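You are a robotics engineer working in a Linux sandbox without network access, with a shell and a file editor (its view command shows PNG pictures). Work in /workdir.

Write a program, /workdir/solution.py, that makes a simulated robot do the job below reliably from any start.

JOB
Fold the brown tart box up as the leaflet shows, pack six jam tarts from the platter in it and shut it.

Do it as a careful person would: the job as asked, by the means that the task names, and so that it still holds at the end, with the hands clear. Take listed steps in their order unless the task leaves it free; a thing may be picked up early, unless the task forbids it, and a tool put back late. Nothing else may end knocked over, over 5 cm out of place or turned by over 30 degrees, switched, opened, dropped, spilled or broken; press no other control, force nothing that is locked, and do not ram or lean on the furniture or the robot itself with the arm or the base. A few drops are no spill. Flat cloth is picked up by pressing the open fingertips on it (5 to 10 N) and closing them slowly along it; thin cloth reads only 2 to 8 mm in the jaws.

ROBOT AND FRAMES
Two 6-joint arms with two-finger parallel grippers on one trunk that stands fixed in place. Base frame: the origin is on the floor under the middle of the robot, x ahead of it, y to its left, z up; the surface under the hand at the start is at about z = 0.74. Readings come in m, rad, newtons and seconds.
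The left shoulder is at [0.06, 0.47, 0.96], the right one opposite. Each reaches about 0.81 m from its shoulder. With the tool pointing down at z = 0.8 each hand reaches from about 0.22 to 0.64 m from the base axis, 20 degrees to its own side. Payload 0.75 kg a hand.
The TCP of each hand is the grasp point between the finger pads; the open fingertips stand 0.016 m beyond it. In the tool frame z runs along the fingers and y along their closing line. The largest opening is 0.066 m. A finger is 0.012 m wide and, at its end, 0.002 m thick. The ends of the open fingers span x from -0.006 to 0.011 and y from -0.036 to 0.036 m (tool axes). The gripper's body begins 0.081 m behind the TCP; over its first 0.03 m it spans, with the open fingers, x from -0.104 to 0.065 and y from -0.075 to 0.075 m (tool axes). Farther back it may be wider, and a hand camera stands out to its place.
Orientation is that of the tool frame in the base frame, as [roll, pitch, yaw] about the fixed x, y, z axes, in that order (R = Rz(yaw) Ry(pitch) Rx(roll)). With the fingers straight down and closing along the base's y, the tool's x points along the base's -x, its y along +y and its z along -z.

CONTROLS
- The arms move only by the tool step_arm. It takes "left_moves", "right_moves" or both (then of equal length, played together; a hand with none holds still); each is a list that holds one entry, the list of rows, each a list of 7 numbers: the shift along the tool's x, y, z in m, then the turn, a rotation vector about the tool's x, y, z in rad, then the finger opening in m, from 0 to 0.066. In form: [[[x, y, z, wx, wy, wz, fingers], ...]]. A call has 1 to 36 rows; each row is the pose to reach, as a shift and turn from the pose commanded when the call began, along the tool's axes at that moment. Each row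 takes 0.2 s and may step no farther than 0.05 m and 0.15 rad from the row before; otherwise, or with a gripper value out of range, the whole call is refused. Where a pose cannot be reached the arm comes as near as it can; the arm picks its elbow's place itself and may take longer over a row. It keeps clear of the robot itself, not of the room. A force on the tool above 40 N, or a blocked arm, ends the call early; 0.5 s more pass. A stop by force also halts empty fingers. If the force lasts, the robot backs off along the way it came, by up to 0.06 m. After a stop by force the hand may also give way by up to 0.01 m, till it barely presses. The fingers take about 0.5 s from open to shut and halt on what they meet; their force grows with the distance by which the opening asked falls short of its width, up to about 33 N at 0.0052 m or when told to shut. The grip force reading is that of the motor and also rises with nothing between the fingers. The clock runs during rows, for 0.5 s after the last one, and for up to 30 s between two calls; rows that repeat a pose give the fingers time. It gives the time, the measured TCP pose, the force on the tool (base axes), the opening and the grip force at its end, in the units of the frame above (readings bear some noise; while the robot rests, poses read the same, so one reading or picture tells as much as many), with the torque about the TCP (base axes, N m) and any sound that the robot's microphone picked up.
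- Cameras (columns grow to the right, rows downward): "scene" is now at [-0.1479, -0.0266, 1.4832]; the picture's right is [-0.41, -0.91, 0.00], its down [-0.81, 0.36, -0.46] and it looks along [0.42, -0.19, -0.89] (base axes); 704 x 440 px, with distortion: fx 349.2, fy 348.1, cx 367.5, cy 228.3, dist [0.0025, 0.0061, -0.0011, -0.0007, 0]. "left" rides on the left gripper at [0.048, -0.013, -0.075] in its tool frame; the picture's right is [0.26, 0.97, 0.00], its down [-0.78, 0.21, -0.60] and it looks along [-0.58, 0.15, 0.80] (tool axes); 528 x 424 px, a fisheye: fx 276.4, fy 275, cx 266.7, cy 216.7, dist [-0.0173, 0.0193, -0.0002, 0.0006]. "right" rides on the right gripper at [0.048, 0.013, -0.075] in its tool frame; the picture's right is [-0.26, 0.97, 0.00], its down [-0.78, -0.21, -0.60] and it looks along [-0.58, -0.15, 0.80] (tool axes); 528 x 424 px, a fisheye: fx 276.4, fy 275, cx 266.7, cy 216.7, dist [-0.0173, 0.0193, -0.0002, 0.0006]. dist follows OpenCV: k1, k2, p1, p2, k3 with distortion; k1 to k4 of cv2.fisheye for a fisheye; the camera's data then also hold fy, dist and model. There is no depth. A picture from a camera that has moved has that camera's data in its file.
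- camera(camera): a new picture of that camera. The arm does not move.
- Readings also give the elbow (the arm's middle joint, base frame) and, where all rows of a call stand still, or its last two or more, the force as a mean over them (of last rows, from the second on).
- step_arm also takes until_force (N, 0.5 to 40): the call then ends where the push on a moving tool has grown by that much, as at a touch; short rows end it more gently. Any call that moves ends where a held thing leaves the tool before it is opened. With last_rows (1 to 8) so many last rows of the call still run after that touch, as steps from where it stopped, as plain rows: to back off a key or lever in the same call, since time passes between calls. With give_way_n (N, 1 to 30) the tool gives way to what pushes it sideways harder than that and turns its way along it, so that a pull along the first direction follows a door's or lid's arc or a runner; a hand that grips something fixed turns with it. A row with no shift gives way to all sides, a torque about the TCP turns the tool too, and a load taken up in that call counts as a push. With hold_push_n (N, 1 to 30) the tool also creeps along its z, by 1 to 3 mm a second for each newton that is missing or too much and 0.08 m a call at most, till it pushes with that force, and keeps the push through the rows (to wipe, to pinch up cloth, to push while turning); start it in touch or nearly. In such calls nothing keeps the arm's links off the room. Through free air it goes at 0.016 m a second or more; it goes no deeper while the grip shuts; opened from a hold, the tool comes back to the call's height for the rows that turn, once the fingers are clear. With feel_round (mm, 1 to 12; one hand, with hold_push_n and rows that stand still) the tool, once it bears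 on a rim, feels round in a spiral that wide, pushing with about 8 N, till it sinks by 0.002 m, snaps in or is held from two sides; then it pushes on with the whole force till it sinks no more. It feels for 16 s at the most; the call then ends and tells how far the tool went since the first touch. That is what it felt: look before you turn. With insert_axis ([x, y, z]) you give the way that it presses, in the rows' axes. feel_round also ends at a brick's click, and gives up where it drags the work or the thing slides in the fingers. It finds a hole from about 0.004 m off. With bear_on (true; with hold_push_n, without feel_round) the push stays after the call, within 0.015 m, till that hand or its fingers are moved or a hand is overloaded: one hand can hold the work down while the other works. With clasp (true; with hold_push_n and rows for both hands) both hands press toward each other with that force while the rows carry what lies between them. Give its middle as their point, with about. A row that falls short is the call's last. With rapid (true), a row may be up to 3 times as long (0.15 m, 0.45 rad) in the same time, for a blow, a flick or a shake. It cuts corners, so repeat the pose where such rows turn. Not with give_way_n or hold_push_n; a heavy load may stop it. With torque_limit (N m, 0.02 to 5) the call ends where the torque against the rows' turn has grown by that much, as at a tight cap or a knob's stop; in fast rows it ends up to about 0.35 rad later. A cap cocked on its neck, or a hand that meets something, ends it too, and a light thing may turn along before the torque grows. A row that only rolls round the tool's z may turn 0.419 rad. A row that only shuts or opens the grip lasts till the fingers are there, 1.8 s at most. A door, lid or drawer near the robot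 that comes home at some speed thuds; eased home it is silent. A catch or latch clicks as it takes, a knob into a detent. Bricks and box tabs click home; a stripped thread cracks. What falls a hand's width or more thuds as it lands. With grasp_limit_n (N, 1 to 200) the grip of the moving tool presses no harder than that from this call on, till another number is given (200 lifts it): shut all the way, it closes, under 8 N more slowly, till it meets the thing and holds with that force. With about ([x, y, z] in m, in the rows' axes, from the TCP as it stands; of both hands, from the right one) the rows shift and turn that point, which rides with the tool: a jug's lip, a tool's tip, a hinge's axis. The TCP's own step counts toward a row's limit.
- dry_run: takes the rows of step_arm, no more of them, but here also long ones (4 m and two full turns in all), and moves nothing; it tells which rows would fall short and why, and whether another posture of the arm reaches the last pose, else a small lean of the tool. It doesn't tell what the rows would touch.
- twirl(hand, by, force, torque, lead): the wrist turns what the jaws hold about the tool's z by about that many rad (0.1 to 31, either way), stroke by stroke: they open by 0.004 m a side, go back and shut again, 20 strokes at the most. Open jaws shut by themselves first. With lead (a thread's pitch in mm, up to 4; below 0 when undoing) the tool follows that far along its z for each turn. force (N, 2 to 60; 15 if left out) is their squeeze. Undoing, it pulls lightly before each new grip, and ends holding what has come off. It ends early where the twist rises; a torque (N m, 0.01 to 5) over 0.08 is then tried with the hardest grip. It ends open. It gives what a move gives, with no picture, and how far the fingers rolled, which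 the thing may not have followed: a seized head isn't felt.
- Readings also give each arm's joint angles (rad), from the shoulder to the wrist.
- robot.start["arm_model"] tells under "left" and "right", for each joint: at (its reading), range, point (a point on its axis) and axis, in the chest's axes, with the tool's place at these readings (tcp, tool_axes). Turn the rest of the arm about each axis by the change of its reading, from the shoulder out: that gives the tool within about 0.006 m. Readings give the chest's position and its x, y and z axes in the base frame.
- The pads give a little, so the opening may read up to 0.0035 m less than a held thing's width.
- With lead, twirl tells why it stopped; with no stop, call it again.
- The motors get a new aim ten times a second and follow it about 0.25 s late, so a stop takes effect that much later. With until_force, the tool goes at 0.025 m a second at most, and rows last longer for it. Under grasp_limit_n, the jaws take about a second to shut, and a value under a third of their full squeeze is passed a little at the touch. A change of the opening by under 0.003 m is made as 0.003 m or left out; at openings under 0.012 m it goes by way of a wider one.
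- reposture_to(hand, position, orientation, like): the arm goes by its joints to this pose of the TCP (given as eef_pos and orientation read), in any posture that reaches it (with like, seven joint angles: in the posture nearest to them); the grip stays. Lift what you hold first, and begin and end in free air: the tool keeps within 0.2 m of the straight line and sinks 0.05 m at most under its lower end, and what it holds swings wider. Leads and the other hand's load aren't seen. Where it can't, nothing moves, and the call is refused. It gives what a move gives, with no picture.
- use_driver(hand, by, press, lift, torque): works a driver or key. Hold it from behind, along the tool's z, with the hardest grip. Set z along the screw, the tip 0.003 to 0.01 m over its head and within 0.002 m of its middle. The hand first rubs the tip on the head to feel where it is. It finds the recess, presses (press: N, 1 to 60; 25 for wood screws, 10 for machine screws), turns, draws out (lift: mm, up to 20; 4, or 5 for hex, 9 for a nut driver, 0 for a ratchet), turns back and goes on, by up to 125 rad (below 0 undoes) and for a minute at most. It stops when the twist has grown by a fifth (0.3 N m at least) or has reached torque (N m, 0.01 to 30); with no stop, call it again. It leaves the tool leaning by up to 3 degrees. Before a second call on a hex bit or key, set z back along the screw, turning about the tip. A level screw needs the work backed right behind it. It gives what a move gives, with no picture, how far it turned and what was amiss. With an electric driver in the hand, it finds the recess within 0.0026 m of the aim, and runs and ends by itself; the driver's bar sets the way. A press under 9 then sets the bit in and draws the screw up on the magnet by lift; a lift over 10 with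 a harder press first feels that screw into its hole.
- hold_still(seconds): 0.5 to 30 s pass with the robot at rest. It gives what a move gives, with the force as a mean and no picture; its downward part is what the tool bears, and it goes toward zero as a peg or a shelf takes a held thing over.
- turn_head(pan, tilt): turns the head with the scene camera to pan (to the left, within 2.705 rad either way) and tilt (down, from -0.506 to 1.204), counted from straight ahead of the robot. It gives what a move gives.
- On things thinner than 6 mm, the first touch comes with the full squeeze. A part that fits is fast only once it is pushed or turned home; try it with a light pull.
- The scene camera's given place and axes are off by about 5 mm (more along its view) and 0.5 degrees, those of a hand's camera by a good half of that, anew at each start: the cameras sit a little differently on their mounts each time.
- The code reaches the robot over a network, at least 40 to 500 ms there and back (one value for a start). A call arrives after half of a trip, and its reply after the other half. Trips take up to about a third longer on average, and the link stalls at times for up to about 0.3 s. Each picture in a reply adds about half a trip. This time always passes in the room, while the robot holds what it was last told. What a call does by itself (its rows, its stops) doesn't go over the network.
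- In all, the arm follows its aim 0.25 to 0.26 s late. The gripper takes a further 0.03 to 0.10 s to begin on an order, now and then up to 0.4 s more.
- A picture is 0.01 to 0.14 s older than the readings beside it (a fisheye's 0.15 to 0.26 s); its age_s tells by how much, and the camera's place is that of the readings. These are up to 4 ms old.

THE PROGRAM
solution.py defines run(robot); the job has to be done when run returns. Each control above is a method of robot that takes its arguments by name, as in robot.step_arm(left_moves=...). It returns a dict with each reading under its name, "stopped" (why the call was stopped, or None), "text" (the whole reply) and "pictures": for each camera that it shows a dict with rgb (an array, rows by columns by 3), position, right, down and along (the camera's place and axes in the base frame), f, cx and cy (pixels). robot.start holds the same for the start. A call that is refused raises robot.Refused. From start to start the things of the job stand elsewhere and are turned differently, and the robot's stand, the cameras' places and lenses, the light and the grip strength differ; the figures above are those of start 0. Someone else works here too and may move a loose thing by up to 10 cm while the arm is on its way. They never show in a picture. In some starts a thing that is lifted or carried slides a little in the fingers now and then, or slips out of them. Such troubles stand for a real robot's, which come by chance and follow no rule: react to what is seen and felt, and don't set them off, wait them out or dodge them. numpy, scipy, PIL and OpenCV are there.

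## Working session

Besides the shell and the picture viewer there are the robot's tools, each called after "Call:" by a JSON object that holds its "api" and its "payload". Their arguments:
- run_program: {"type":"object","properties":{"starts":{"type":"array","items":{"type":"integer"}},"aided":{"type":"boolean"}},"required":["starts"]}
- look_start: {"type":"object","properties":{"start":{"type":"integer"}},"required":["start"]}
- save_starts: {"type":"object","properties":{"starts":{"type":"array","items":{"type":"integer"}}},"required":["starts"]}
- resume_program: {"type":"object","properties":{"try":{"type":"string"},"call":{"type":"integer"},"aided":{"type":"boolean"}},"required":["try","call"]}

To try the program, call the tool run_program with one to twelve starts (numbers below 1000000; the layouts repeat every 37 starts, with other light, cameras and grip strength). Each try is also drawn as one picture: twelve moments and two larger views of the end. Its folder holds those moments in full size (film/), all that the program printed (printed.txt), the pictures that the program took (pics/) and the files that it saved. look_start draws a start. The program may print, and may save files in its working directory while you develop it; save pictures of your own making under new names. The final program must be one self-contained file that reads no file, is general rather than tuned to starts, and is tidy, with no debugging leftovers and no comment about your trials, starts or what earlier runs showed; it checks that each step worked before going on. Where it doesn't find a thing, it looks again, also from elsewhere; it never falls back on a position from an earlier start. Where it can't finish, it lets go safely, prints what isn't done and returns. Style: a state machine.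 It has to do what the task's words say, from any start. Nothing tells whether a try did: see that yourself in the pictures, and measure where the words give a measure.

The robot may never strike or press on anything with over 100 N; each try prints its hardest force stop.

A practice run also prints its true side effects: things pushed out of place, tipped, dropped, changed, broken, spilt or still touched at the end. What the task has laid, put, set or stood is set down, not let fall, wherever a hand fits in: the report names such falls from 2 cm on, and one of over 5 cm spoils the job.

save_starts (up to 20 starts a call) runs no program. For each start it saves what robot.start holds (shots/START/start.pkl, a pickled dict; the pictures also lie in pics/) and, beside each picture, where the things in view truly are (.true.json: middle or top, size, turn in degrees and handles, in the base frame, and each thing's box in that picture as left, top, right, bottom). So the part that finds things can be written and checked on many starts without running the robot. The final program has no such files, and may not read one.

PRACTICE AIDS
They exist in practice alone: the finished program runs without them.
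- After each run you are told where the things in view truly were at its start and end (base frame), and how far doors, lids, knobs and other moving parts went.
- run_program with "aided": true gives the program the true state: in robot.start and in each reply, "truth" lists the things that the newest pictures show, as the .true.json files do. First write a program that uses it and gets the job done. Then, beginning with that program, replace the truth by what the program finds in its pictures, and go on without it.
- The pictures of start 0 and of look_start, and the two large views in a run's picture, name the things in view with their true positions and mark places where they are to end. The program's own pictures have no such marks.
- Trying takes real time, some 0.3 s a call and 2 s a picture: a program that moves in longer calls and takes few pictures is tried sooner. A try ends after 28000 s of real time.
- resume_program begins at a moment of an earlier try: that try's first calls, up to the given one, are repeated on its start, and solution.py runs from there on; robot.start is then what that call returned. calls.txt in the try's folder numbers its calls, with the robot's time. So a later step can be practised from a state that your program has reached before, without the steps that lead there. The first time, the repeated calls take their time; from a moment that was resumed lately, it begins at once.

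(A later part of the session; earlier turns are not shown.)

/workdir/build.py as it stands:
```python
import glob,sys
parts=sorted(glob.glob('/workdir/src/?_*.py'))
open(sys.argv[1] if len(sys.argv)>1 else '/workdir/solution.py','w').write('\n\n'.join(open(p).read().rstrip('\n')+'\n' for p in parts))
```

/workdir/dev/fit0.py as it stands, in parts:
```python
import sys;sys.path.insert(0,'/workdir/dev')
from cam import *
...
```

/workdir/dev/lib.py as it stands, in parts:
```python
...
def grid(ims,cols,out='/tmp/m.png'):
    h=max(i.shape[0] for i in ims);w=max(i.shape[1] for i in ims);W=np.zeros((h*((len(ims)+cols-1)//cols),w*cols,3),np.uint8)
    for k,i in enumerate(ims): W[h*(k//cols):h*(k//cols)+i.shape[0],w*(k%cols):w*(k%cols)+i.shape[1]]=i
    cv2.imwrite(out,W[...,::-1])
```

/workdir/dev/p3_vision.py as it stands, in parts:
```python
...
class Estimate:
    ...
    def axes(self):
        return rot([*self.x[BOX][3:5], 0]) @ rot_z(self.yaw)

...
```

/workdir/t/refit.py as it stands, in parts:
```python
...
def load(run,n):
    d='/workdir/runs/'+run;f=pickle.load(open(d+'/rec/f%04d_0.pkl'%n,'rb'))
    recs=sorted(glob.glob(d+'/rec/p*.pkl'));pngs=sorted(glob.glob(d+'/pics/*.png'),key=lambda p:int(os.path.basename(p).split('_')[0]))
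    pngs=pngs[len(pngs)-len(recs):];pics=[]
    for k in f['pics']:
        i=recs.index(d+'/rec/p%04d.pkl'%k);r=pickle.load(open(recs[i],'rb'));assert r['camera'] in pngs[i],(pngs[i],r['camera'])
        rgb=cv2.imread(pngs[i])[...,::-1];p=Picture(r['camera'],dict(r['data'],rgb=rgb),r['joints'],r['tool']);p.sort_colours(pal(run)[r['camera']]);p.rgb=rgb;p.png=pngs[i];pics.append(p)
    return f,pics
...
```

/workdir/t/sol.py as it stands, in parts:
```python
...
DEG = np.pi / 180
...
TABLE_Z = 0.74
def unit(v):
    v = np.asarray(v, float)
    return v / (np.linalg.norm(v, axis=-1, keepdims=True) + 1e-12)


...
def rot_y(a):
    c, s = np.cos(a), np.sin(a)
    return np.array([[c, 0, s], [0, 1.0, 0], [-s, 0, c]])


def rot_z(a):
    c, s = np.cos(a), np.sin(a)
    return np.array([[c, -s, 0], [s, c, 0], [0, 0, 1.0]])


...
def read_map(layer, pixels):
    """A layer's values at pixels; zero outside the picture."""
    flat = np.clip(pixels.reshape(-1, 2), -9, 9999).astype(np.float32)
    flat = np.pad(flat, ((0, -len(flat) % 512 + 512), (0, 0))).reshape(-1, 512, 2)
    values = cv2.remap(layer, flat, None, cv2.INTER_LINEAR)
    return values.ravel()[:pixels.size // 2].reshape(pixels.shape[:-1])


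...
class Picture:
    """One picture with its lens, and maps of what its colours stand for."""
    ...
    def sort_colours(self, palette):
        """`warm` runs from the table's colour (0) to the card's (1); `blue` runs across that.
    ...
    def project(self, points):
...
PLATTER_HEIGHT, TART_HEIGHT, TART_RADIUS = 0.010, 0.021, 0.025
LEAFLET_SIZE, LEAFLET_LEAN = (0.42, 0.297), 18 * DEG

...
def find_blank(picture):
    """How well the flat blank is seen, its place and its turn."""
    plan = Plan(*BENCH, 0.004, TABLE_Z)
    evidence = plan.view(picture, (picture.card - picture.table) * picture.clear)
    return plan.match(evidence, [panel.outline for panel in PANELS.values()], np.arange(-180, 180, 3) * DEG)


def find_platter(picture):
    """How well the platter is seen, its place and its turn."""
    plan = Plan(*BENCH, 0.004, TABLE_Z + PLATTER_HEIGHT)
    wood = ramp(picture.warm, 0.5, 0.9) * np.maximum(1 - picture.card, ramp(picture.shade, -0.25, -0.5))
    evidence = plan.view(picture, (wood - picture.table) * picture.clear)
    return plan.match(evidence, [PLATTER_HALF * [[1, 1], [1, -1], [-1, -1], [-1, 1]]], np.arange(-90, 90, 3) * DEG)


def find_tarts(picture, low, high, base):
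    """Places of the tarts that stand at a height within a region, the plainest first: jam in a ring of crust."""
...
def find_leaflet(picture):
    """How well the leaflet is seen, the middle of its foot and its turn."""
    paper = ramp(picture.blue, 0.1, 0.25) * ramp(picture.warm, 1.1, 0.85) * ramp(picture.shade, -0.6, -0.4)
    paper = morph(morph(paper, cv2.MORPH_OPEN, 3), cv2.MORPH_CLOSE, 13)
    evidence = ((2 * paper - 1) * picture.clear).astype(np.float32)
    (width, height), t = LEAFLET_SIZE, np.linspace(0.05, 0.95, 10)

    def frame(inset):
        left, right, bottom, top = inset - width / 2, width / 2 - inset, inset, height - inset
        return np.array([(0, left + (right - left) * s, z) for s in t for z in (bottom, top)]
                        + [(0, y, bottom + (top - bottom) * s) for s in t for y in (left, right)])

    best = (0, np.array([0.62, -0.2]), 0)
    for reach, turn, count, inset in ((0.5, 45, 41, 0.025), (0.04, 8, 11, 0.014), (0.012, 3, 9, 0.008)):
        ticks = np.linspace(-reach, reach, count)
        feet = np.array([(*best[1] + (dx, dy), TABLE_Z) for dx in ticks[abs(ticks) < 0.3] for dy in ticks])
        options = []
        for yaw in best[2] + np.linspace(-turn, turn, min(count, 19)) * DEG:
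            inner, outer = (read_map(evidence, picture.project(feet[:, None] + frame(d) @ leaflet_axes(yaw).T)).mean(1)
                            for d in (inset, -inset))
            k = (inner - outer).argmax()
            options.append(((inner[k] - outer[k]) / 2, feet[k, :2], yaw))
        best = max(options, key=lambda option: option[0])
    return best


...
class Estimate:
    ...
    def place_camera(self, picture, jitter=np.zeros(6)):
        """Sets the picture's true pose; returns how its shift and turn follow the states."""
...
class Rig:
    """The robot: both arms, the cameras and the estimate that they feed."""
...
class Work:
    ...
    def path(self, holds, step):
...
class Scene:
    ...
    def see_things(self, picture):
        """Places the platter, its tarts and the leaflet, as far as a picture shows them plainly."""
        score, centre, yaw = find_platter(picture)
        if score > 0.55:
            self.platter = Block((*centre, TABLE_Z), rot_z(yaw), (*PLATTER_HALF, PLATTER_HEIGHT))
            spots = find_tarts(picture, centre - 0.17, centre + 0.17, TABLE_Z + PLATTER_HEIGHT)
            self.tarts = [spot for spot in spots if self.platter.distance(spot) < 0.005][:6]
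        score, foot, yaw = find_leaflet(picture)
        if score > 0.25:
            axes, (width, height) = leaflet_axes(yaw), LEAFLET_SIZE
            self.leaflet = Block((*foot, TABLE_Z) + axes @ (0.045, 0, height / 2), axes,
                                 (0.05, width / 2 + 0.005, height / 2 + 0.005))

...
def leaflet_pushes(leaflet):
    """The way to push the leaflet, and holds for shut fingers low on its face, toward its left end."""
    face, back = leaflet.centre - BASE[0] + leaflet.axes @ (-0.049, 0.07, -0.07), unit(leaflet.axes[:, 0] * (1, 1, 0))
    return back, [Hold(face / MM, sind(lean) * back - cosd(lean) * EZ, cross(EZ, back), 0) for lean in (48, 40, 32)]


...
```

```bash
cd /workdir/t && cat refit.py | head -30; cat > lf2.py <<'EOF'
from refit import *
run=sys.argv[1]
n,job=pickle.load(open(sorted(glob.glob('/workdir/runs/%s/ck/%s_*.pkl'%(run,sys.argv[2])))[-1],'rb'));sc=job.scene
L=sc.leaflet
foot=L.centre-L.axes@(0.045,0,0.297/2)
print('foot',foot*1000)
ims=[]
for n in map(int,sys.argv[3:]):
    f,pics=load(run,n);e=sc.estimate
    for p in pics:
        if p.camera=='scene' and ims: continue
        e.place_camera(p)
        im=cv2.resize(np.array(p.rgb),None,fx=1.2,fy=1.2)
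        t=np.linspace(0,1,40)[:,None]
        C=[foot+L.axes@(0,y,z) for y,z in((-.21,0),(.21,0),(.21,.297),(-.21,.297),(-.21,0))]
        for a,b in zip(C,C[1:]):
            for u in p.project(a+(b-a)*t): cv2.circle(im,tuple(int(v) for v in u*1.2),1,(0,0,255),-1)
        cv2.putText(im,str(n),(5,20),0,.7,(255,255,0),2)
        ims.append(im)
grid(ims,2)
EOF
python lf2.py 152_start33 0578 465 486 510 519 545 2>&1 | tail
```

```text
"""python refit.py RUN n [n..] : replays Scene.match on recorded fits"""
from common import *
import sol
def short(f): return ''.join(w[0] for w in f.split()) if ' ' in f else f[:3]
import functools
@functools.lru_cache(None)
def pal(run):
    class R: start=pickle.load(open('/workdir/shots/%s/start.pkl'%run.split('start')[1],'rb'))
    return Rig(R).palettes
def load(run,n):
    d='/workdir/runs/'+run;f=pickle.load(open(d+'/rec/f%04d_0.pkl'%n,'rb'))
    recs=sorted(glob.glob(d+'/rec/p*.pkl'));pngs=sorted(glob.glob(d+'/pics/*.png'),key=lambda p:int(os.path.basename(p).split('_')[0]))
    pngs=pngs[len(pngs)-len(recs):];pics=[]
    for k in f['pics']:
        i=recs.index(d+'/rec/p%04d.pkl'%k);r=pickle.load(open(recs[i],'rb'));assert r['camera'] in pngs[i],(pngs[i],r['camera'])
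        rgb=cv2.imread(pngs[i])[...,::-1];p=Picture(r['camera'],dict(r['data'],rgb=rgb),r['joints'],r['tool']);p.sort_colours(pal(run)[r['camera']]);p.rgb=rgb;p.png=pngs[i];pics.append(p)
    return f,pics
def show(fit,e,f):
    A,T=e.angles,f['T'];b=f['box']
    print('  ',(fit.agreement()*100).round(),'err',None if b is None else (e.place-b[:3])/[MM,MM,DEG],' '.join(short(k)+'%.0f'%A[k]+('/%.0f'%T[k] if k in T else '')+('*' if k in T and abs(T[k]-A[k])>5 else '') for k in FOLDS if abs(A[k])>2.5 or abs(T.get(k,0))>2.5))
if __name__=='__main__':
    ofit=Fit.__init__
    for n in map(int,sys.argv[2:]):
        f,pics=load(sys.argv[1],n);sc=Scene.__new__(Scene);e=sc.estimate=Estimate();e.x,e.cov=(a.copy() for a in f['prior'])
        for p in pics: e.place_camera(p)
        def init(s,*a): ofit(s,*a);show(s,e,f)
        Fit.__init__=init;print(n,[p.png[-14:] for p in pics]);fit=sc.match(pics);print(' result');fit and show(fit,e,f)
foot [ 511. -385.  740.]
```

View /tmp/m.png

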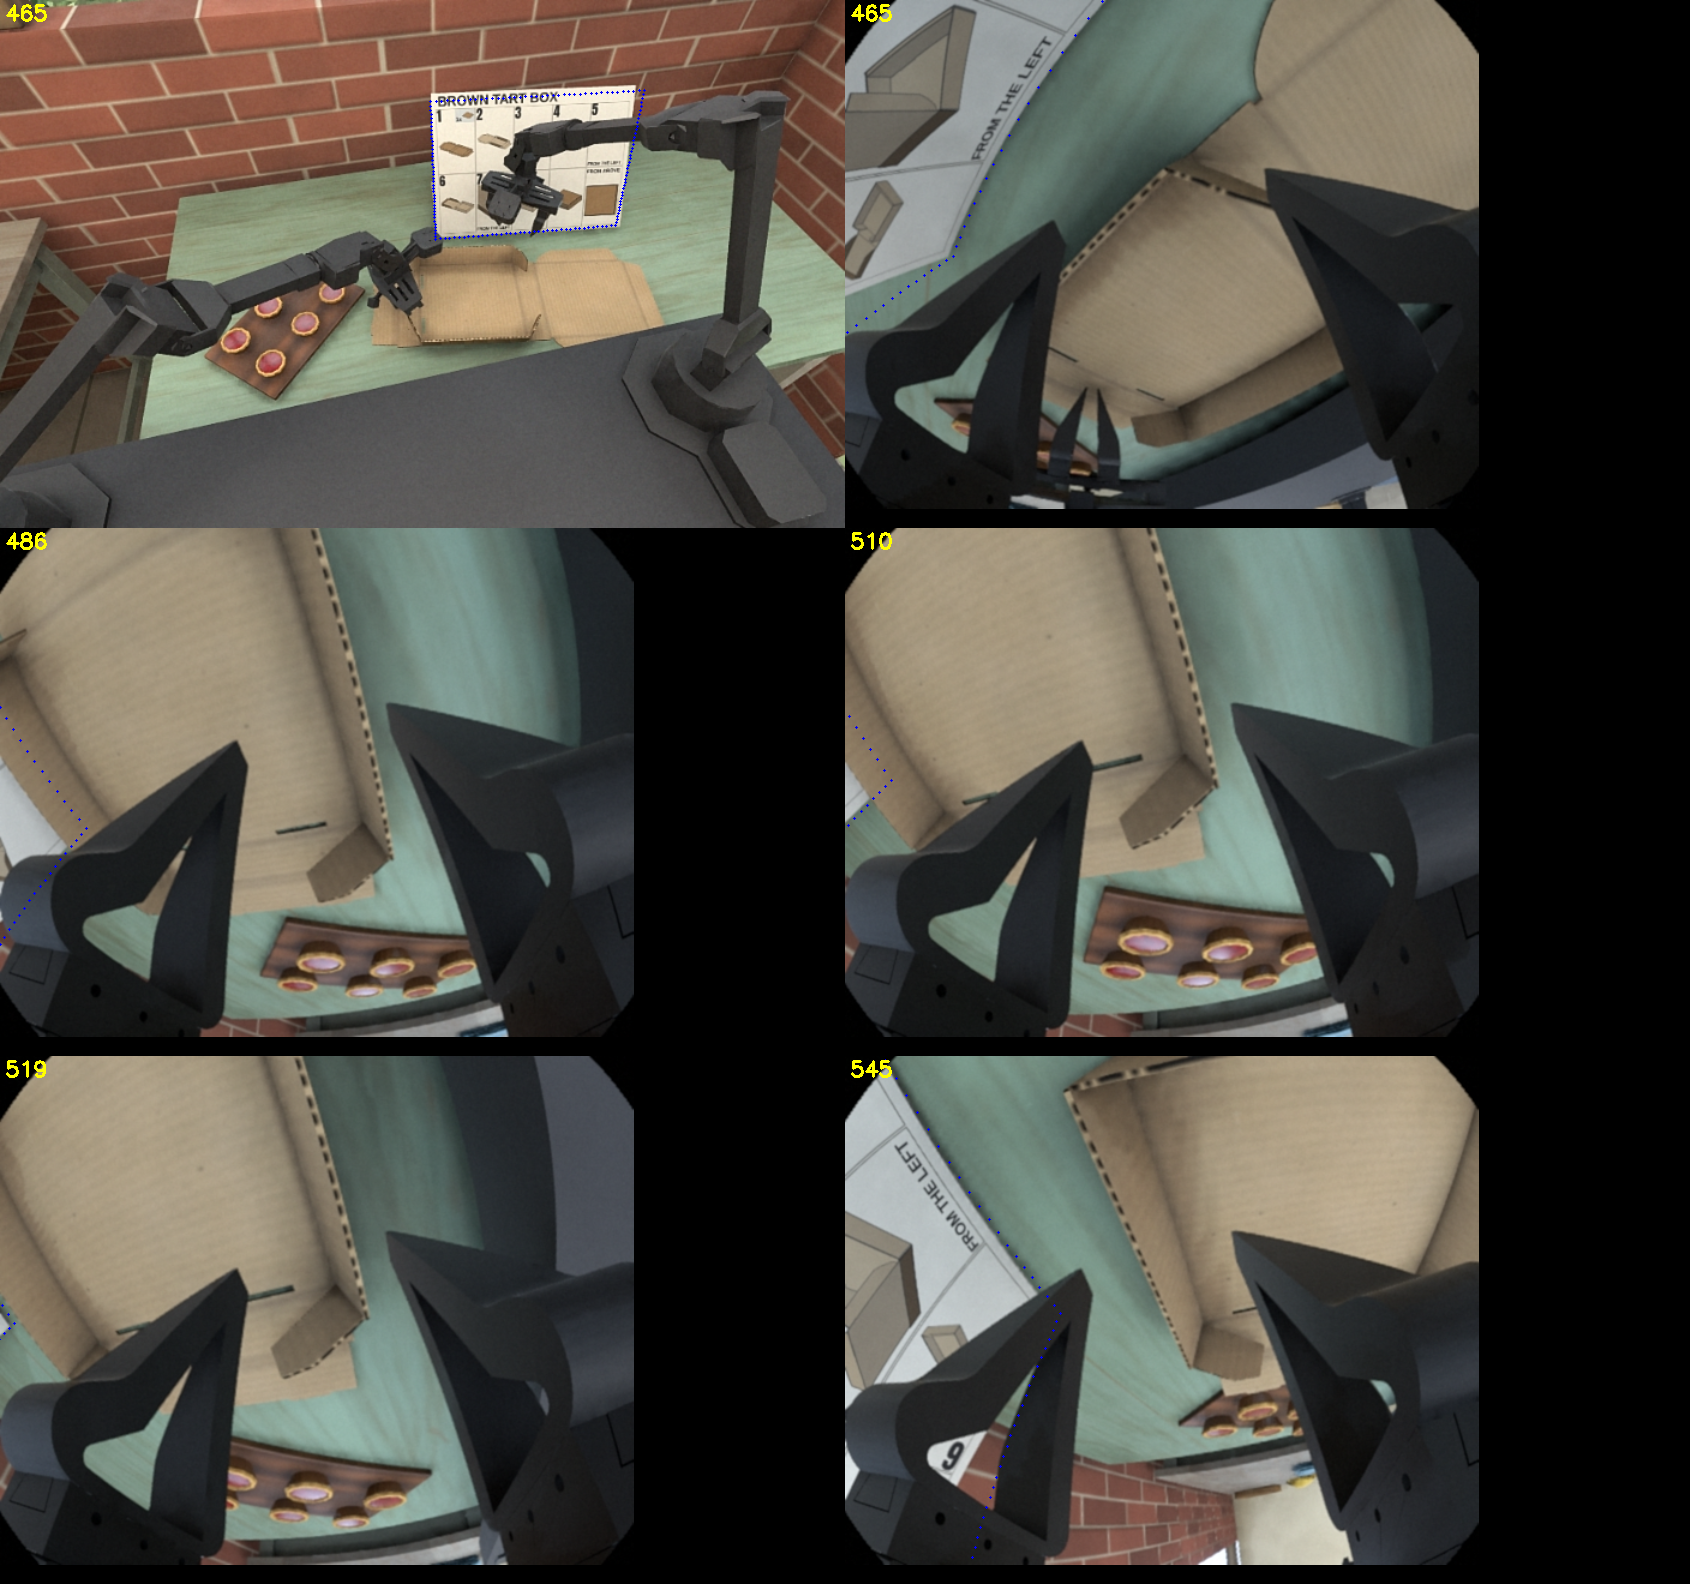

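```bash
cd /workdir/t && cat > lf3.py <<'EOF'
from refit import *
from scipy.optimize import least_squares
def edges(p,foot,yaw,lean,h,w):
    A=rot_z(yaw)@rot_y(lean)
    t=np.linspace(0.05,.95,25)[:,None]
    C=[foot+A@(0,y,z) for y,z in((-w/2,0),(w/2,0),(w/2,h),(-w/2,h),(-w/2,0))]
    P=np.vstack([a+(b-a)*t for a,b in zip(C,C[1:])])
    N=np.repeat([A@n for n in ((0,0,-1),(0,1,0),(0,0,1),(0,-1,0))],25,0)
    u=p.project(P);n=unit(p.project(P+N*.002)-u)
    d=np.repeat(unit(np.diff(p.project(np.array(C)),axis=0)),25,0);nn=d[:,::-1]*[1,-1];nn*=np.sign((nn*n).sum(1))[:,None]
    return u,nn
for run in sys.argv[1:]:
    fs=sorted(glob.glob('/workdir/runs/%s/ck/*learn_left*.pkl'%run))
    if not fs: continue
    n,job=pickle.load(open(sorted(glob.glob('/workdir/runs/%s/ck/*square_back*.pkl'%run))[0],'rb'));sc=job.scene
    L=sc.leaflet;foot=L.centre-L.axes@(0.045,0,0.297/2);yaw=np.arctan2(L.axes[1,0],L.axes[0,0])
    n0=int(os.path.basename(fs[0])[:4])
    ks=[int(os.path.basename(f)[1:5]) for f in sorted(glob.glob('/workdir/runs/%s/rec/f*_0.pkl'%run))]
    k=[k for k in ks if n0<k<=n][-1]
    f,pics=load(run,k);p=pics[0];sc.estimate.place_camera(p)
    rgb=cv2.GaussianBlur(p.rgb.astype(np.float32),(0,0),.6);white=np.ascontiguousarray(rgb[...,2])
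    x=np.array([*foot[:2],yaw,18*DEG,.297,.42])
    for reach in (8,5,3,2):
        u,nn=edges(p,np.r_[x[:2],TABLE_Z],*x[2:])
        s=np.arange(-reach,reach+.01,.25)
        pts=u[:,None]+s[None,:,None]*nn[:,None]
        g=read_map(white,pts-nn[:,None])-read_map(white,pts+nn[:,None])
        tgt=u+s[g.argmax(1)][:,None]*nn;ok=g.max(1)>12
        def res(x):
            v,_=edges(p,np.r_[x[:2],TABLE_Z],*x[2:]);return np.r_[((v-tgt)*nn).sum(1)[ok],(x[4]/x[5]-.297/.42)*W]
        W=3000
        r=least_squares(res,x,loss='soft_l1',f_scale=.4);x=r.x
    print(run,'d foot',(x[:2]-foot[:2])*1000,'dyaw %.1f lean %.1f h %.0f w %.0f rms %.2f'%((x[2]-yaw)/DEG,x[3]/DEG,x[4]*1000,x[5]*1000,np.median(abs(r.fun))),ok.reshape(4,25).sum(1))
EOF
python lf3.py 152_start{33,0,5,17,23,24,25,28,29,31,32}
```

```text
152_start33 d foot [ 1.6 -5.8] dyaw -1.2 lean 31.0 h 303 w 428 rms 0.25 [25 25 25 25]
152_start0 d foot [  5.3 -18.6] dyaw 1.1 lean 31.1 h 302 w 428 rms 0.26 [25 25 25 25]
152_start5 d foot [  4.5 -15.9] dyaw 2.4 lean 31.2 h 303 w 428 rms 0.25 [25 22 25 25]
152_start17 d foot [-13.3   5.9] dyaw -1.7 lean 32.2 h 303 w 428 rms 0.25 [25 23 25 25]
152_start23 d foot [-6.9  4.9] dyaw -0.0 lean 31.6 h 303 w 428 rms 0.27 [25 23 25 25]
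152_start24 d foot [-6.5 -2.2] dyaw 0.9 lean 30.2 h 303 w 428 rms 0.24 [25 25 25 25]
152_start25 d foot [-3.7 -1.6] dyaw -0.3 lean 32.0 h 303 w 429 rms 0.26 [25 24 25 25]
152_start28 d foot [ -4.3 -11. ] dyaw -0.0 lean 30.8 h 302 w 427 rms 0.25 [25 25 25 25]
152_start29 d foot [-12.1   4.7] dyaw -2.7 lean 32.1 h 302 w 428 rms 0.23 [25 21 25 25]
152_start31 d foot [-5.4 -0.5] dyaw 0.6 lean 31.4 h 302 w 427 rms 0.27 [23 23 25 25]
152_start32 d foot [  7.8 -19.6] dyaw 1.4 lean 30.6 h 303 w 428 rms 0.23 [25 25 25 25]
```

```bash
cd /workdir && python - <<'EOF'
import sys
sys.path.insert(0,'/workdir/dev'); from ed import *
sub('d',"LEAFLET_SIZE, LEAFLET_LEAN = (0.42, 0.297), 18 * DEG","LEAFLET_SIZE, LEAFLET_LEAN = (0.427, 0.302), 31 * DEG")
EOF
cd t; cat > lf4.py <<'EOF'
from refit import *
import lf3x
EOF
sed -e 's/^for run in sys.argv\[1:\]:/for run in sys.argv[1:]:/' -e 's/^    rgb=cv2.GaussianBlur/    sco,ft,yaw=find_leaflet(p);foot=np.r_[ft,TABLE_Z];print("score %.2f"%sco,end=" ")\n    rgb=cv2.GaussianBlur/' -e 's/18\*DEG,.297,.42\]/31*DEG,.302,.427]/' lf3.py > lf4.py; python lf4.py 152_start{33,0,5,17,23,24,25,28,29,31,32}; cat mock.py | head -80
```

```text
score 0.86 152_start33 d foot [-2.3  0.3] dyaw 0.3 lean 31.0 h 303 w 428 rms 0.26 [25 25 25 25]
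score 0.91 152_start0 d foot [ 0.3 -8.6] dyaw 1.4 lean 31.1 h 302 w 427 rms 0.25 [25 25 25 25]
score 0.84 152_start5 d foot [1.4 0. ] dyaw 1.9 lean 31.2 h 303 w 428 rms 0.25 [25 22 25 25]
score 0.93 152_start17 d foot [3.6 0.9] dyaw -1.5 lean 32.1 h 303 w 428 rms 0.25 [25 23 25 25]
score 0.91 152_start23 d foot [ 5.1 -2.9] dyaw -0.9 lean 31.8 h 303 w 428 rms 0.26 [25 23 25 25]
score 0.93 152_start24 d foot [ 3.5 -9.3] dyaw 3.2 lean 30.2 h 303 w 428 rms 0.25 [25 25 25 25]
score 0.97 152_start25 d foot [2.2 3.4] dyaw -0.4 lean 31.9 h 303 w 429 rms 0.26 [25 24 25 25]
score 0.88 152_start28 d foot [ 2.6 -7.9] dyaw 2.1 lean 30.8 h 302 w 427 rms 0.25 [25 25 25 25]
score 0.77 152_start29 d foot [1.9 1.7] dyaw 0.7 lean 32.1 h 302 w 428 rms 0.23 [25 21 25 25]
score 0.90 152_start31 d foot [0.6 0.5] dyaw 0.9 lean 31.4 h 302 w 427 rms 0.29 [23 23 25 25]
score 0.93 152_start32 d foot [ 4.8 -7.7] dyaw 1.7 lean 30.6 h 303 w 428 rms 0.22 [25 25 25 25]
from common import *
import sol, traceback
L=pickle.load(open('/workdir/t/layouts.pkl','rb'))
START=pickle.load(open('/workdir/shots/3/start.pkl','rb'))
class Refused(Exception): pass
class Fake:
    Refused=Refused
    def __init__(s):
        s.start=START;s.clock=0;s.calls=0;s.pics=0
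        s.q={h:np.delete(START[h+'_joint angles'],2) for h in HANDS}
        s.cmd={h:s.q[h]-SAG*gravity_torque(h,s.q[h]) for h in HANDS}
        s.w={h:.066 for h in HANDS};s.worst=0
    def reply(s,text=''):
        r={'stopped':None,'text':text}
        for h in HANDS:
            q=s.rig.arms[h].aim;p,R=forward(h,q)
            r.update({h+'_eef_pos':p,h+'_orientation':Rotation.from_matrix(R).as_euler('xyz'),h+'_joint angles':np.insert(q,2,0),h+'_ft_force':[0,0,20],h+'_torque':[0,0,0],h+'_grip_width':s.w[h],h+'_gripper_force':0})
        return r
    def step_arm(s,left_moves=None,right_moves=None,**o):
        names=[f.name for f in traceback.extract_stack()]
        held=.042 if 'move_tart' in names else .003
        text='click'
        for h,m in(('left',left_moves),('right',right_moves)):
            if m is None: continue
            rows=np.array(m[0]);assert 1<=len(rows)<=36
            last=np.zeros(7);p0,r0=forward(h,s.cmd[h]);q=s.cmd[h]
            for row in rows:
                assert np.linalg.norm(row[:3]-last[:3])<=.05 and np.linalg.norm(rotvec(rot(last[3:6]).T@rot(row[3:6])))<=.15,(row,last)
                assert 0<=row[6]<=.066
                last=row;qq=inverse(h,p0+r0@row[:3],r0@rot(row[3:6]),q)
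                if abs(qq-q).max()>.9: print('   big joint step',h,(qq-q).round(2),names[-6:-2])
                if np.linalg.norm(forward(h,qq)[0]-p0-r0@row[:3])>.001 or joint_margin(qq)<0: print('   unreachable',h,names[-6:-2])
                q=qq
            s.cmd[h]=s.rig.arms[h].command.copy()
            if abs(q-s.cmd[h]).max()>.02: print('   branch differs',h,q,s.cmd[h],names[-6:-2])
            s.w[h]=max(rows[-1,6],.0095 if h=='left' and ('roll_front_wall' in names or 'latch_front_wall' in names) else held)
            if 'pinch_up' in names and o.get('grasp_limit_n',200)<50: s.w[h]=min(.066,rows[-1,6]+.009)
        s.clock+=.2*len(rows)+.8;s.calls+=1
        return s.reply(text)
    def reposture_to(s,hand,like,**k):
        s.cmd[hand]=np.delete(like,2);s.clock+=3;return s.reply()
    def turn_head(s,**k): s.clock+=1.5;return s.reply()
def mock(i,verbose=False):
    l=L[i];robot=Fake();job=Job(robot);scene=job.scene;robot.rig=scene.rig
    def see(self,picture=None):
        centre,yaw=l["platter"];self.platter=self.platter or Block((*centre,TABLE_Z),rot_z(yaw),(*PLATTER_HALF,PLATTER_HEIGHT))
        if not self.tarts: self.tarts=[t.copy() for t in l['tarts'][:6]]
        foot,yaw=l['leaflet'];axes,(width,height)=leaflet_axes(yaw),LEAFLET_SIZE
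        self.leaflet=self.leaflet or Block((*foot,TABLE_Z)+axes@(0.045,0,height/2),axes,(0.05,width/2+0.005,height/2+0.005))
    def look(self,hand=None,spread=0): robot.pics+=1+bool(hand);robot.clock+=2
    Scene.see_things=see;Scene.look=look;Rig.picture=lambda s,c:None
    sol.find_blank=lambda p:(1,np.array(l['box'][0]),l['box'][1])
    class F:
        def __init__(s,*a): robot.pics+=2;robot.clock+=2
        def agreement(s): return [1,1]
    sol.Fit=F;Estimate.fit_fingers=lambda *a:2
    sol.spot_tart=lambda scene,hand,spot:spot.copy()
    sol.find_all_tarts=lambda scene:scene.park(*HANDS);sol.lid_stands_open=lambda scene:False
    odrag=getattr(sol,'odrag',sol.move_box);sol.odrag=odrag;log=[]
    def drag(scene,target):
        log.append('%s(%.0f,%.0f,%.0f)'%(job.state.__name__[:6],target[0]*1e3,target[1]*1e3,target[2]/DEG));odrag(scene,target)
    sol.move_box=drag
    opush=getattr(sol,'opush',sol.push_aside);sol.opush=opush
    def push(scene,name):
        c=getattr(scene,name).centre.copy();opush(scene,name);d=getattr(scene,name).centre-c;log.append('PUSH%s%s'%(name[0],(d*1000).round()[:2]))
        if name=='platter': scene.tarts=[t+d for t in scene.tarts]
    sol.push_aside=push
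    oinit=getattr(sol,'oinit',Work.__init__);sol.oinit=oinit
    def init(self,*a):
        oinit(self,*a)
        if self.posture[4]<0: log.append('[neg %s]'%traceback.extract_stack()[-2].name)
    Work.__init__=init
    t0=time.process_time()
    while job.state:
        st=job.state;t=time.process_time();c=robot.clock
        try: job.runs[st]+=1;job.state=st(scene)
        except Trouble as e:
            print(i,'FAIL',st.__name__,e,[f.name for f in traceback.extract_tb(e.__traceback__)][1:],' '.join(log),flush=True);return
        if verbose: print('  ',st.__name__,'%.0f s robot, %.1f s cpu'%(robot.clock-c,time.process_time()-t))
        if job.runs[st]>40: print(i,'LOOP',st.__name__);return
```

```bash
cd /workdir && python - <<'EOF'
import sys
sys.path.insert(0,'/workdir/dev'); from ed import *
sub('d',"""    for reach, turn, count, inset in ((0.5, 45, 41, 0.025), (0.04, 8, 11, 0.014), (0.012, 3, 9, 0.008)):""",
"""    for reach, turn, count, inset in ((0.5, 45, 41, 0.025), (0.04, 8, 11, 0.014), (0.012, 3, 9, 0.008),
                                      (0.009, 3, 13, 0.003)):""")
sub('i',"axes @ (0.045, 0, height / 2), axes,","axes @ (0.042, 0, height / 2), axes,")
sub('j',"leaflet.axes @ (-0.049, 0.07, -0.07)","leaflet.axes @ (-0.044, 0.07, -0.07)")
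EOF
cd t; sed -i 's/axes@(0.045,0,height/axes@(0.042,0,height/' mock.py; python lf4.py 152_start{33,0,5,17,23,24,25,28,29,31,32}; grep -l "layouts.pkl" *.py; cat lay*.py | head -40; cat ex.py
```

```text
score 0.63 152_start33 d foot [ 2.1 -2.8] dyaw 0.8 lean 31.0 h 303 w 428 rms 0.26 [25 25 25 25]
score 0.63 152_start0 d foot [ 1.9 -1.1] dyaw 0.4 lean 31.0 h 302 w 427 rms 0.25 [25 25 25 25]
score 0.65 152_start5 d foot [ 4.4 -4.5] dyaw 1.3 lean 31.3 h 303 w 428 rms 0.25 [25 22 25 25]
score 0.69 152_start17 d foot [ 2.2 -0.6] dyaw 0.0 lean 32.0 h 303 w 428 rms 0.25 [25 23 25 25]
score 0.74 152_start23 d foot [ 2.2 -0.1] dyaw -0.3 lean 31.6 h 303 w 428 rms 0.28 [25 23 25 25]
score 0.64 152_start24 d foot [ 0.7 -3.3] dyaw 1.7 lean 30.2 h 303 w 428 rms 0.25 [25 25 25 25]
score 0.71 152_start25 d foot [3.7 0.4] dyaw -0.4 lean 31.9 h 303 w 429 rms 0.25 [25 24 25 25]
score 0.66 152_start28 d foot [ 2.8 -1.9] dyaw 0.6 lean 30.8 h 302 w 427 rms 0.25 [25 25 25 25]
score 0.62 152_start29 d foot [ 2.  -1.3] dyaw 0.2 lean 32.0 h 302 w 428 rms 0.23 [25 21 25 25]
score 0.81 152_start31 d foot [3.5 0.6] dyaw -0.6 lean 31.5 h 302 w 427 rms 0.29 [23 23 25 25]
score 0.64 152_start32 d foot [ 3.2 -3.1] dyaw 1.2 lean 30.6 h 303 w 428 rms 0.24 [25 25 25 25]
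ex.py
maps.py
mock.py
mock_bg.py
things.py
"""start pictures: how well the card and the table are sorted, and what the survey finds"""
from common import *
np.set_printoptions(precision=2)
L=pickle.load(open('/workdir/t/layouts.pkl','rb'))
def palettes(S):
    class R: start=S
    return Rig(R).palettes
def stats(i):
    S=pickle.load(open('/workdir/shots/%d/start.pkl'%i,'rb'));l=L[i%37];pal=palettes(S)
    fr=table_frame((*l['box'][0],l['box'][1]));pts=fr[0]+np.array([(x,y,3) for x in range(-115,116,8) for y in range(-320,130,8)])*MM@fr[1].T
    out='%3d'%i;P={}
    for c in ('scene','right','left'):
        p=Picture(c,S['pictures'][c]);p.sort_colours(pal[c]);p.rgb=S['pictures'][c]['rgb'];P[c]=p
        px=p.project(pts);ok=(read_map(p.inside,px)>.99)&(read_map(p.light,px)>np.percentile(p.light,85)-.4)
        rgb=cv2.GaussianBlur(np.asarray(p.rgb,np.float32),(0,0),1)
        out+=' | %s %s st %s top %3.0f'%(c[0],pal[c][0],pal[c][1]-pal[c][0] if c=='scene' else '',np.percentile(rgb[...,0],99.5))
        if ok.sum()>30:
            w=read_map(p.warm,px[ok]);R=read_map(np.ascontiguousarray(rgb[...,0]),px[ok]);out+=' R %3.0f %3.0f w %.2f %.2f low %2.0f%%'%(np.median(R),np.percentile(R,97),np.percentile(w,8),np.median(w),100*(read_map(p.card,px[ok])<.5).mean())
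    return out,P
if __name__=='__main__':
    for i in eval(sys.argv[1]): print(stats(i)[0])cat: 'lay*.py': No such file or directory
```

```bash
cd /workdir/t; cat things.py; sed -n 80,120p mock.py; cat > surv.py <<'EOF'
"""what the survey would find on the start pictures, against the truth"""
from common import *
L=pickle.load(open('/workdir/t/layouts.pkl','rb'))
for i in eval(sys.argv[1]):
    S=pickle.load(open('/workdir/shots/%d/start.pkl'%i,'rb'))
    class R: start=S
    pal=Rig(R).palettes
    p=Picture('scene',S['pictures']['scene']);p.sort_colours(pal['scene'])
    T=json.load(open(glob.glob('/workdir/shots/%d/pics/*scene*.true.json'%i)[0]));T=T if isinstance(T,list) else T['things']
    pl=[t for t in T if t['name']=='platter'];bx=[t for t in T if t['name']=='brown tart box']
    s,c,y=find_platter(p);b=find_blank(p);lf=find_leaflet(p)
    n=len(find_tarts(p,c-.17,c+.17,TABLE_Z+PLATTER_HEIGHT))
    print(i,'platter %.2f'%s,(c-pl[0]['centre'][:2])*1000 if pl else None,'tarts',n,'blank %.2f'%b[0],(b[1]-bx[0]['centre'][:2])*1000 if bx else None,'leaflet %.2f'%lf[0],lf[1]*1000,'%.0f'%(lf[2]/DEG),'was',L[i%37]['leaflet'][0]*1000,'%.0f'%(L[i%37]['leaflet'][1]/DEG),flush=True)
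EOF
(python surv.py "range(0,37)" > /tmp/s1.txt & sleep 2; python surv.py "range(37,74)" > /tmp/s2.txt; wait); cat /tmp/s1.txt /tmp/s2.txt
```

```text
import os,sys,pickle,json,time
os.system('python /workdir/build.py /workdir/t/sol.py');sys.path.insert(0,'/workdir/t')
from sol import *
np.set_printoptions(precision=3,suppress=True,linewidth=200)
ims=[];L={}
for i in range(37):
    d=pickle.load(open(f'/workdir/shots/{i}/start.pkl','rb'))['pictures']['scene'];T=json.load(open(f'/workdir/shots/{i}/pics/000_scene.true.json'))
    T=T if isinstance(T,list) else T['things'];t0=time.time()
    p=Picture('scene',d);pal=bench_palette(p);p.sort_colours(pal)
    b=find_blank(p);pl=find_platter(p);ts=find_tarts(p,*BENCH,.75);lf=find_leaflet(p)
    tb=[t for t in T if t['name']=='brown tart box'][0];tp=[t for t in T if t['name']=='platter'];tt=np.array([t['centre'][:2] for t in T if t['name']=='jam tart'])
    err=[np.linalg.norm(tt-t[:2],axis=1).min()/MM for t in ts]
    print(i,'blank %.2f %.0f %.0f'%(b[0],np.linalg.norm(b[1]-tb['centre'][:2])/MM,wrap(b[2]/DEG-tb['yaw']+180,360)),'plat %.2f'%pl[0],'%.0f %.0f'%(np.linalg.norm(pl[1]-tp[0]['centre'][:2])/MM,wrap(pl[2]/DEG-tp[0]['yaw'],180)) if tp else '-','tarts',len(tt),np.round(err).astype(int),'leaf %.2f'%lf[0],lf[1],round(lf[2]/DEG),'%.1fs'%(time.time()-t0))
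    L[i]=dict(box=(tb['centre'][:2],wrap(tb['yaw']-180,360)*DEG),platter=pl[1:],tarts=ts,leaflet=lf[1:])
    im=np.array(d['rgb']).copy();w,h=LEAFLET_SIZE
    c=p.project(np.r_[lf[1],TABLE_Z]+np.array([(0,-w/2,0),(0,w/2,0),(0,w/2,h),(0,-w/2,h)])@leaflet_axes(lf[2]).T)
    cv2.polylines(im,[c.astype(np.int32)],True,(0,0,255),1)
    for t in ts: cv2.circle(im,tuple(p.project(t+[0,0,.021]).astype(int)),2,(0,255,255),-1)
    m=c.mean(0).astype(int);im=cv2.copyMakeBorder(im,200,200,200,200,0)[m[1]+200-100:m[1]+200+100,m[0]+200-120:m[0]+200+120];ims.append(im)
ims+=[ims[0]*0]*3
cv2.imwrite('/tmp/m.png',np.vstack([np.hstack(ims[k:k+8]) for k in range(0,40,8)])[...,::-1]);pickle.dump(L,open('/workdir/t/layouts.pkl','wb'))
        if job.runs[st]>40: print(i,'LOOP',st.__name__);return
    print(i,'ok clock %.0f cpu %.0f pics %d tartmoves %d'%(robot.clock,time.process_time()-t0,robot.pics,job.runs[place_tart]-1),' '.join(log),flush=True)
if __name__=='__main__':
    ids=eval(sys.argv[1])
    for i in ids: mock(i,len(ids)==1)
0 platter 0.86 [ 2. 14.] tarts 6 blank 0.68 [ 1. 11.] leaflet 0.40 [ 524.5 -373. ] 1 was [ 520. -364.] 1
1 platter 0.77 [-2.  8.] tarts 6 blank 0.74 [3. 5.] leaflet 0.34 [ 631.  -204.5] 5 was [ 630. -195.] 3
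2 platter 0.77 [ 7. 12.] tarts 6 blank 0.85 [10.  8.] leaflet 0.34 [ 647. -328.] -18 was [ 652. -327.] -17
3 platter 0.74 [1. 5.] tarts 6 blank 0.83 [7. 2.] leaflet 0.58 [ 733.5 -268.5] -2 was [ 740. -266.] -1
4 platter 0.76 [ 2. -1.] tarts 6 blank 0.69 [ 9. -7.] leaflet 0.45 [ 646.5 -241. ] 5 was [ 656. -236.] 6
5 platter 0.83 [-7.  3.] tarts 6 blank 0.93 [-3.  2.] leaflet 0.39 [ 668. -162.] 9 was [ 661. -156.] 9
6 platter 0.86 [ 9. -1.] tarts 6 blank 0.90 [12.  6.] leaflet 0.32 [ 656. -256.] -2 was [ 650. -247.] -3
7 platter 0.84 None tarts 6 blank 0.79 [-2. -7.] leaflet 0.47 [ 676.5 -303.5] -0 was [ 684. -300.] -1
8 platter 0.81 [-5.  9.] tarts 6 blank 0.92 [ 4. 12.] leaflet 0.41 [ 635.5 -182. ] 9 was [ 634. -173.] 6
9 platter 0.82 [-2.  8.] tarts 6 blank 0.87 [1. 4.] leaflet 0.44 [ 747.5 -229. ] 4 was [ 758. -221.] 1
10 platter 0.82 [-5.  4.] tarts 6 blank 0.82 [1. 3.] leaflet 0.58 [ 611. -209.] 7 was [ 620. -203.] 10
11 platter 0.85 [7. 0.] tarts 6 blank 0.73 [20.  1.] leaflet 0.41 [ 615. -333.] 3 was [ 640. -316.] 3
12 platter 0.83 [-12.  -4.] tarts 6 blank 0.70 [-7.  2.] leaflet 0.47 [ 575.5 -325. ] -1 was [ 579. -323.] -0
13 platter 0.87 [-5. -3.] tarts 6 blank 0.86 [ 1. -7.] leaflet 0.33 [ 728. -258.] -7 was [ 738. -259.] -6
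14 platter 0.86 [-12.   4.] tarts 6 blank 0.72 [ 4. -1.] leaflet 0.43 [ 588.  -297.5] -7 was [ 600. -296.] -10
15 platter 0.78 [-13.   5.] tarts 6 blank 0.90 [-3.  2.] leaflet 0.42 [ 599.5 -292.5] -1 was [ 600. -289.] -0
16 platter 0.81 [-10.  -3.] tarts 6 blank 0.76 [0. 0.] leaflet 0.37 [ 619. -301.] 4 was [ 620. -273.] 4
17 platter 0.83 [5. 3.] tarts 8 blank 0.86 [8. 3.] leaflet 0.61 [ 623. -184.] -13 was [ 632. -184.] -13
18 platter 0.88 [-1. -4.] tarts 6 blank 0.72 [ 5. -5.] leaflet 0.37 [ 623. -216.] -9 was [ 631. -211.] -8
19 platter 0.85 [-3. 11.] tarts 6 blank 0.79 [2. 8.] leaflet 0.51 [ 642. -295.] 8 was [ 648. -283.] 6
20 platter 0.86 [5. 1.] tarts 6 blank 0.79 [10.  3.] leaflet 0.56 [ 637.  -115.5] -11 was [ 635. -117.] -12
21 platter 0.85 [ -4. -13.] tarts 6 blank 0.68 [  6. -15.] leaflet 0.31 [ 611.  -357.5] 5 was [ 611. -339.] 1
22 platter 0.86 [  2. -10.] tarts 6 blank 0.90 [ 3. -6.] leaflet 0.70 [ 614. -384.] -10 was [ 620. -384.] -9
23 platter 0.85 [5. 4.] tarts 6 blank 0.81 [ 6. -3.] leaflet 0.28 [ 732.  -207.5] -7 was [ 749. -203.] -4
24 platter 0.75 [0. 1.] tarts 6 blank 0.82 [ 4. -1.] leaflet 0.39 [ 754.  -368.5] 1 was [ 757. -354.] 2
25 platter 0.83 [-7.  4.] tarts 6 blank 0.85 [2. 4.] leaflet 0.50 [ 645. -199.] -15 was [ 644. -205.] -13
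26 platter 0.75 [-5.  1.] tarts 6 blank 0.79 [1. 0.] leaflet 0.65 [733. -73.] -1 was [748. -75.] 0
27 platter 0.84 [-4. -2.] tarts 6 blank 0.65 [ 8. -2.] leaflet 0.28 [ 622.  -269.5] -6 was [ 648. -262.] -9
28 platter 0.81 [7. 8.] tarts 6 blank 0.84 [15.  4.] leaflet 0.38 [ 709.5 -297. ] 2 was [ 705. -288.] 2
29 platter 0.84 [ 9. -2.] tarts 8 blank 0.78 [13. -4.] leaflet 0.33 [ 629. -174.] -2 was [ 640. -178.] 3
30 platter 0.85 [  0. -10.] tarts 6 blank 0.88 [  3. -12.] leaflet 0.35 [ 621.5 -440.5] 6 was [ 623. -423.] 5
31 platter 0.85 None tarts 6 blank 0.77 [-3.  6.] leaflet 0.42 [ 650. -119.] 2 was [ 655. -114.] 2
32 platter 0.80 [  1. -10.] tarts 6 blank 0.59 [ 6. -8.] leaflet 0.46 [ 606. -281.] 15 was [ 615. -260.] 9
33 platter 0.86 [7. 1.] tarts 6 blank 0.63 [7. 2.] leaflet 0.40 [ 487.  -387.5] -6 was [ 492. -386.] -6
34 platter 0.82 [ 0. -9.] tarts 6 blank 0.66 [ 13. -21.] leaflet 0.37 [ 612.  -209.5] 5 was [ 640. -191.] 5
35 platter 0.76 [-2.  5.] tarts 6 blank 0.76 [7. 2.] leaflet 0.37 [ 783. -286.] 9 was [ 794. -273.] 8
36 platter 0.84 [-4.  9.] tarts 6 blank 0.86 [4. 6.] leaflet 0.60 [ 682.  -216.5] 3 was [ 681. -211.] 1
37 platter 0.88 [2. 2.] tarts 6 blank 0.67 [13. -2.] leaflet 0.42 [ 532.5 -382.5] 1 was [ 520. -364.] 1
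38 platter 0.76 [ 6. 12.] tarts 6 blank 0.69 [15.  5.] leaflet 0.37 [ 643. -203.] 4 was [ 630. -195.] 3
39 platter 0.84 [7. 4.] tarts 6 blank 0.82 [14.  0.] leaflet 0.36 [ 645.5 -336. ] -16 was [ 652. -327.] -17
40 platter 0.78 [-11.   1.] tarts 6 blank 0.85 [-5.  2.] leaflet 0.56 [ 722.  -272.5] 0 was [ 740. -266.] -1
41 platter 0.76 [2. 7.] tarts 6 blank 0.76 [5. 9.] leaflet 0.29 [ 615. -217.] 4 was [ 656. -236.] 6
42 platter 0.83 [ 5. -9.] tarts 6 blank 0.90 [  1. -10.] leaflet 0.37 [ 676.5 -176. ] 9 was [ 661. -156.] 9
43 platter 0.83 [ 1. -5.] tarts 6 blank 0.90 [ 8. -2.] leaflet 0.50 [ 648.  -259.5] -2 was [ 650. -247.] -3
44 platter 0.82 [-4. -9.] tarts 6 blank 0.77 [ 2. -7.] leaflet 0.52 [ 685. -303.] -2 was [ 684. -300.] -1
45 platter 0.80 [7. 6.] tarts 6 blank 0.86 [8. 4.] leaflet 0.44 [ 643.5 -196. ] 8 was [ 634. -173.] 6
46 platter 0.84 [-2.  8.] tarts 6 blank 0.91 [ 1. 12.] leaflet 0.56 [ 736.5 -226.5] 7 was [ 758. -221.] 1
47 platter 0.84 [-1. -4.] tarts 6 blank 0.90 [ 5. -5.] leaflet 0.62 [ 619. -218.] 7 was [ 620. -203.] 10
48 platter 0.85 [3. 4.] tarts 6 blank 0.73 [12.  1.] leaflet 0.39 [ 609. -334.] 4 was [ 640. -316.] 3
49 platter 0.84 [8. 0.] tarts 6 blank 0.71 [17. -2.] leaflet 0.37 [ 607.5 -336. ] -1 was [ 579. -323.] -0
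50 platter 0.82 [-1.  1.] tarts 6 blank 0.90 [1. 1.] leaflet 0.43 [ 726. -253.] -6 was [ 738. -259.] -6
51 platter 0.86 None tarts 6 blank 0.73 [16. -9.] leaflet 0.37 [ 594.5 -307.5] -5 was [ 600. -296.] -10
52 platter 0.80 [ 3. 13.] tarts 6 blank 0.90 [ 5. 14.] leaflet 0.40 [ 615.5 -279.5] -3 was [ 600. -289.] -0
53 platter 0.81 [-2.  5.] tarts 6 blank 0.77 [8. 4.] leaflet 0.47 [ 632.5 -301. ] 4 was [ 620. -273.] 4
54 platter 0.79 [ 1. 11.] tarts 9 blank 0.80 [8. 7.] leaflet 0.39 [ 641.5 -188. ] -12 was [ 632. -184.] -13
55 platter 0.81 None tarts 6 blank 0.64 [29.  7.] leaflet 0.26 [ 655. -207.] -10 was [ 631. -211.] -8
56 platter 0.81 [ 1. -9.] tarts 6 blank 0.78 [ 2. -8.] leaflet 0.56 [ 642. -318.] 7 was [ 648. -283.] 6
57 platter 0.84 None tarts 6 blank 0.77 [-2. -1.] leaflet 0.64 [ 627.5 -116.5] -12 was [ 635. -117.] -12
58 platter 0.85 [ 4. -1.] tarts 6 blank 0.69 [14. -7.] leaflet 0.26 [ 620. -345.] 3 was [ 611. -339.] 1
59 platter 0.80 [10. 10.] tarts 6 blank 0.81 [15.  2.] leaflet 0.35 [ 629.5 -371. ] -10 was [ 620. -384.] -9
60 platter 0.86 [-7.  4.] tarts 6 blank 0.78 [-2.  5.] leaflet 0.34 [ 710. -205.] -4 was [ 749. -203.] -4
61 platter 0.80 [-8. 13.] tarts 6 blank 0.84 [ 0. 11.] leaflet 0.37 [ 743. -353.] 2 was [ 757. -354.] 2
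62 platter 0.80 [-3.  0.] tarts 6 blank 0.84 [ 2. -5.] leaflet 0.56 [ 652.  -212.5] -14 was [ 644. -205.] -13
63 platter 0.78 [3. 1.] tarts 6 blank 0.70 [ 9. -4.] leaflet 0.47 [767. -74.] -1 was [748. -75.] 0
64 platter 0.79 [ 8. 10.] tarts 6 blank 0.65 [16. 10.] leaflet 0.40 [ 627.5 -257. ] -8 was [ 648. -262.] -9
65 platter 0.81 [11.  0.] tarts 6 blank 0.86 [11. -4.] leaflet 0.39 [ 710.5 -303. ] 1 was [ 705. -288.] 2
66 platter 0.84 [ 1. 10.] tarts 6 blank 0.75 [9. 4.] leaflet 0.28 [ 628.  -170.5] -1 was [ 640. -178.] 3
67 platter 0.73 [4. 2.] tarts 6 blank 0.86 [11. -4.] leaflet 0.30 [ 634.5 -426.5] 4 was [ 623. -423.] 5
68 platter 0.82 [  1. -10.] tarts 6 blank 0.66 [ 9. -6.] leaflet 0.22 [ 452.  -132.5] -3 was [ 655. -114.] 2
69 platter 0.85 [ 9. -6.] tarts 6 blank 0.59 [14. -8.] leaflet 0.36 [ 616.  -282.5] 15 was [ 615. -260.] 9
70 platter 0.83 [3. 5.] tarts 6 blank 0.61 [11.  6.] leaflet 0.46 [ 494. -380.] -5 was [ 492. -386.] -6
71 platter 0.84 [-4. -9.] tarts 6 blank 0.69 [ 4. -9.] leaflet 0.47 [ 601. -198.] 6 was [ 640. -191.] 5
72 platter 0.72 [-6.  1.] tarts 5 blank 0.75 [-1. -2.] leaflet 0.52 [ 763. -290.] 9 was [ 794. -273.] 8
73 platter 0.87 None tarts 6 blank 0.82 [ 8. -6.] leaflet 0.48 [ 706. -229.] 2 was [ 681. -211.] 1
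```

```bash
cd /workdir/t; python things.py | cut -c1-130 | awk '{print}' | tail -37 | cut -c1-120 | head -8; cat mock_bg.py | head -5; (python mock.py "[33,0,12,30,13,19,14,15,16,21,22,27,32,34,11,10,18]" > /tmp/mock1.txt 2>&1 &) ; sleep 1
```

```text
0 blank 0.68 11 0 plat 0.86 14 1 tarts 6 [16 15 17 14 16 15] leaf 0.40 [ 0.525 -0.373] 1 2.0s
1 blank 0.74 6 0 plat 0.77 8 1 tarts 6 [7 7 7 8 8 8] leaf 0.34 [ 0.631 -0.205] 5 1.9s
2 blank 0.85 13 1 plat 0.77 14 1 tarts 6 [15 14 15 16 16 16] leaf 0.34 [ 0.647 -0.328] -18 2.0s
3 blank 0.83 7 -2 plat 0.74 5 0 tarts 6 [4 5 4 5 4 4] leaf 0.58 [ 0.734 -0.269] -2 2.0s
4 blank 0.69 11 1 plat 0.76 2 1 tarts 6 [3 4 5 5 7 9] leaf 0.45 [ 0.646 -0.241] 5 2.0s
5 blank 0.93 4 -1 plat 0.83 8 -1 tarts 6 [6 6 7 6 6 6] leaf 0.39 [ 0.668 -0.162] 9 2.0s
6 blank 0.90 13 -1 plat 0.86 9 0 tarts 6 [7 8 7 8 7 8] leaf 0.32 [ 0.656 -0.256] -2 2.0s
7 blank 0.79 7 0 plat 0.84 - tarts 6 [7 7 8 7 8 7] leaf 0.47 [ 0.677 -0.303] 0 2.0s
from common import *
import sol, traceback
L=pickle.load(open('/workdir/t/layouts.pkl','rb'))
START=pickle.load(open('/workdir/shots/3/start.pkl','rb'))
class Refused(Exception): pass
```

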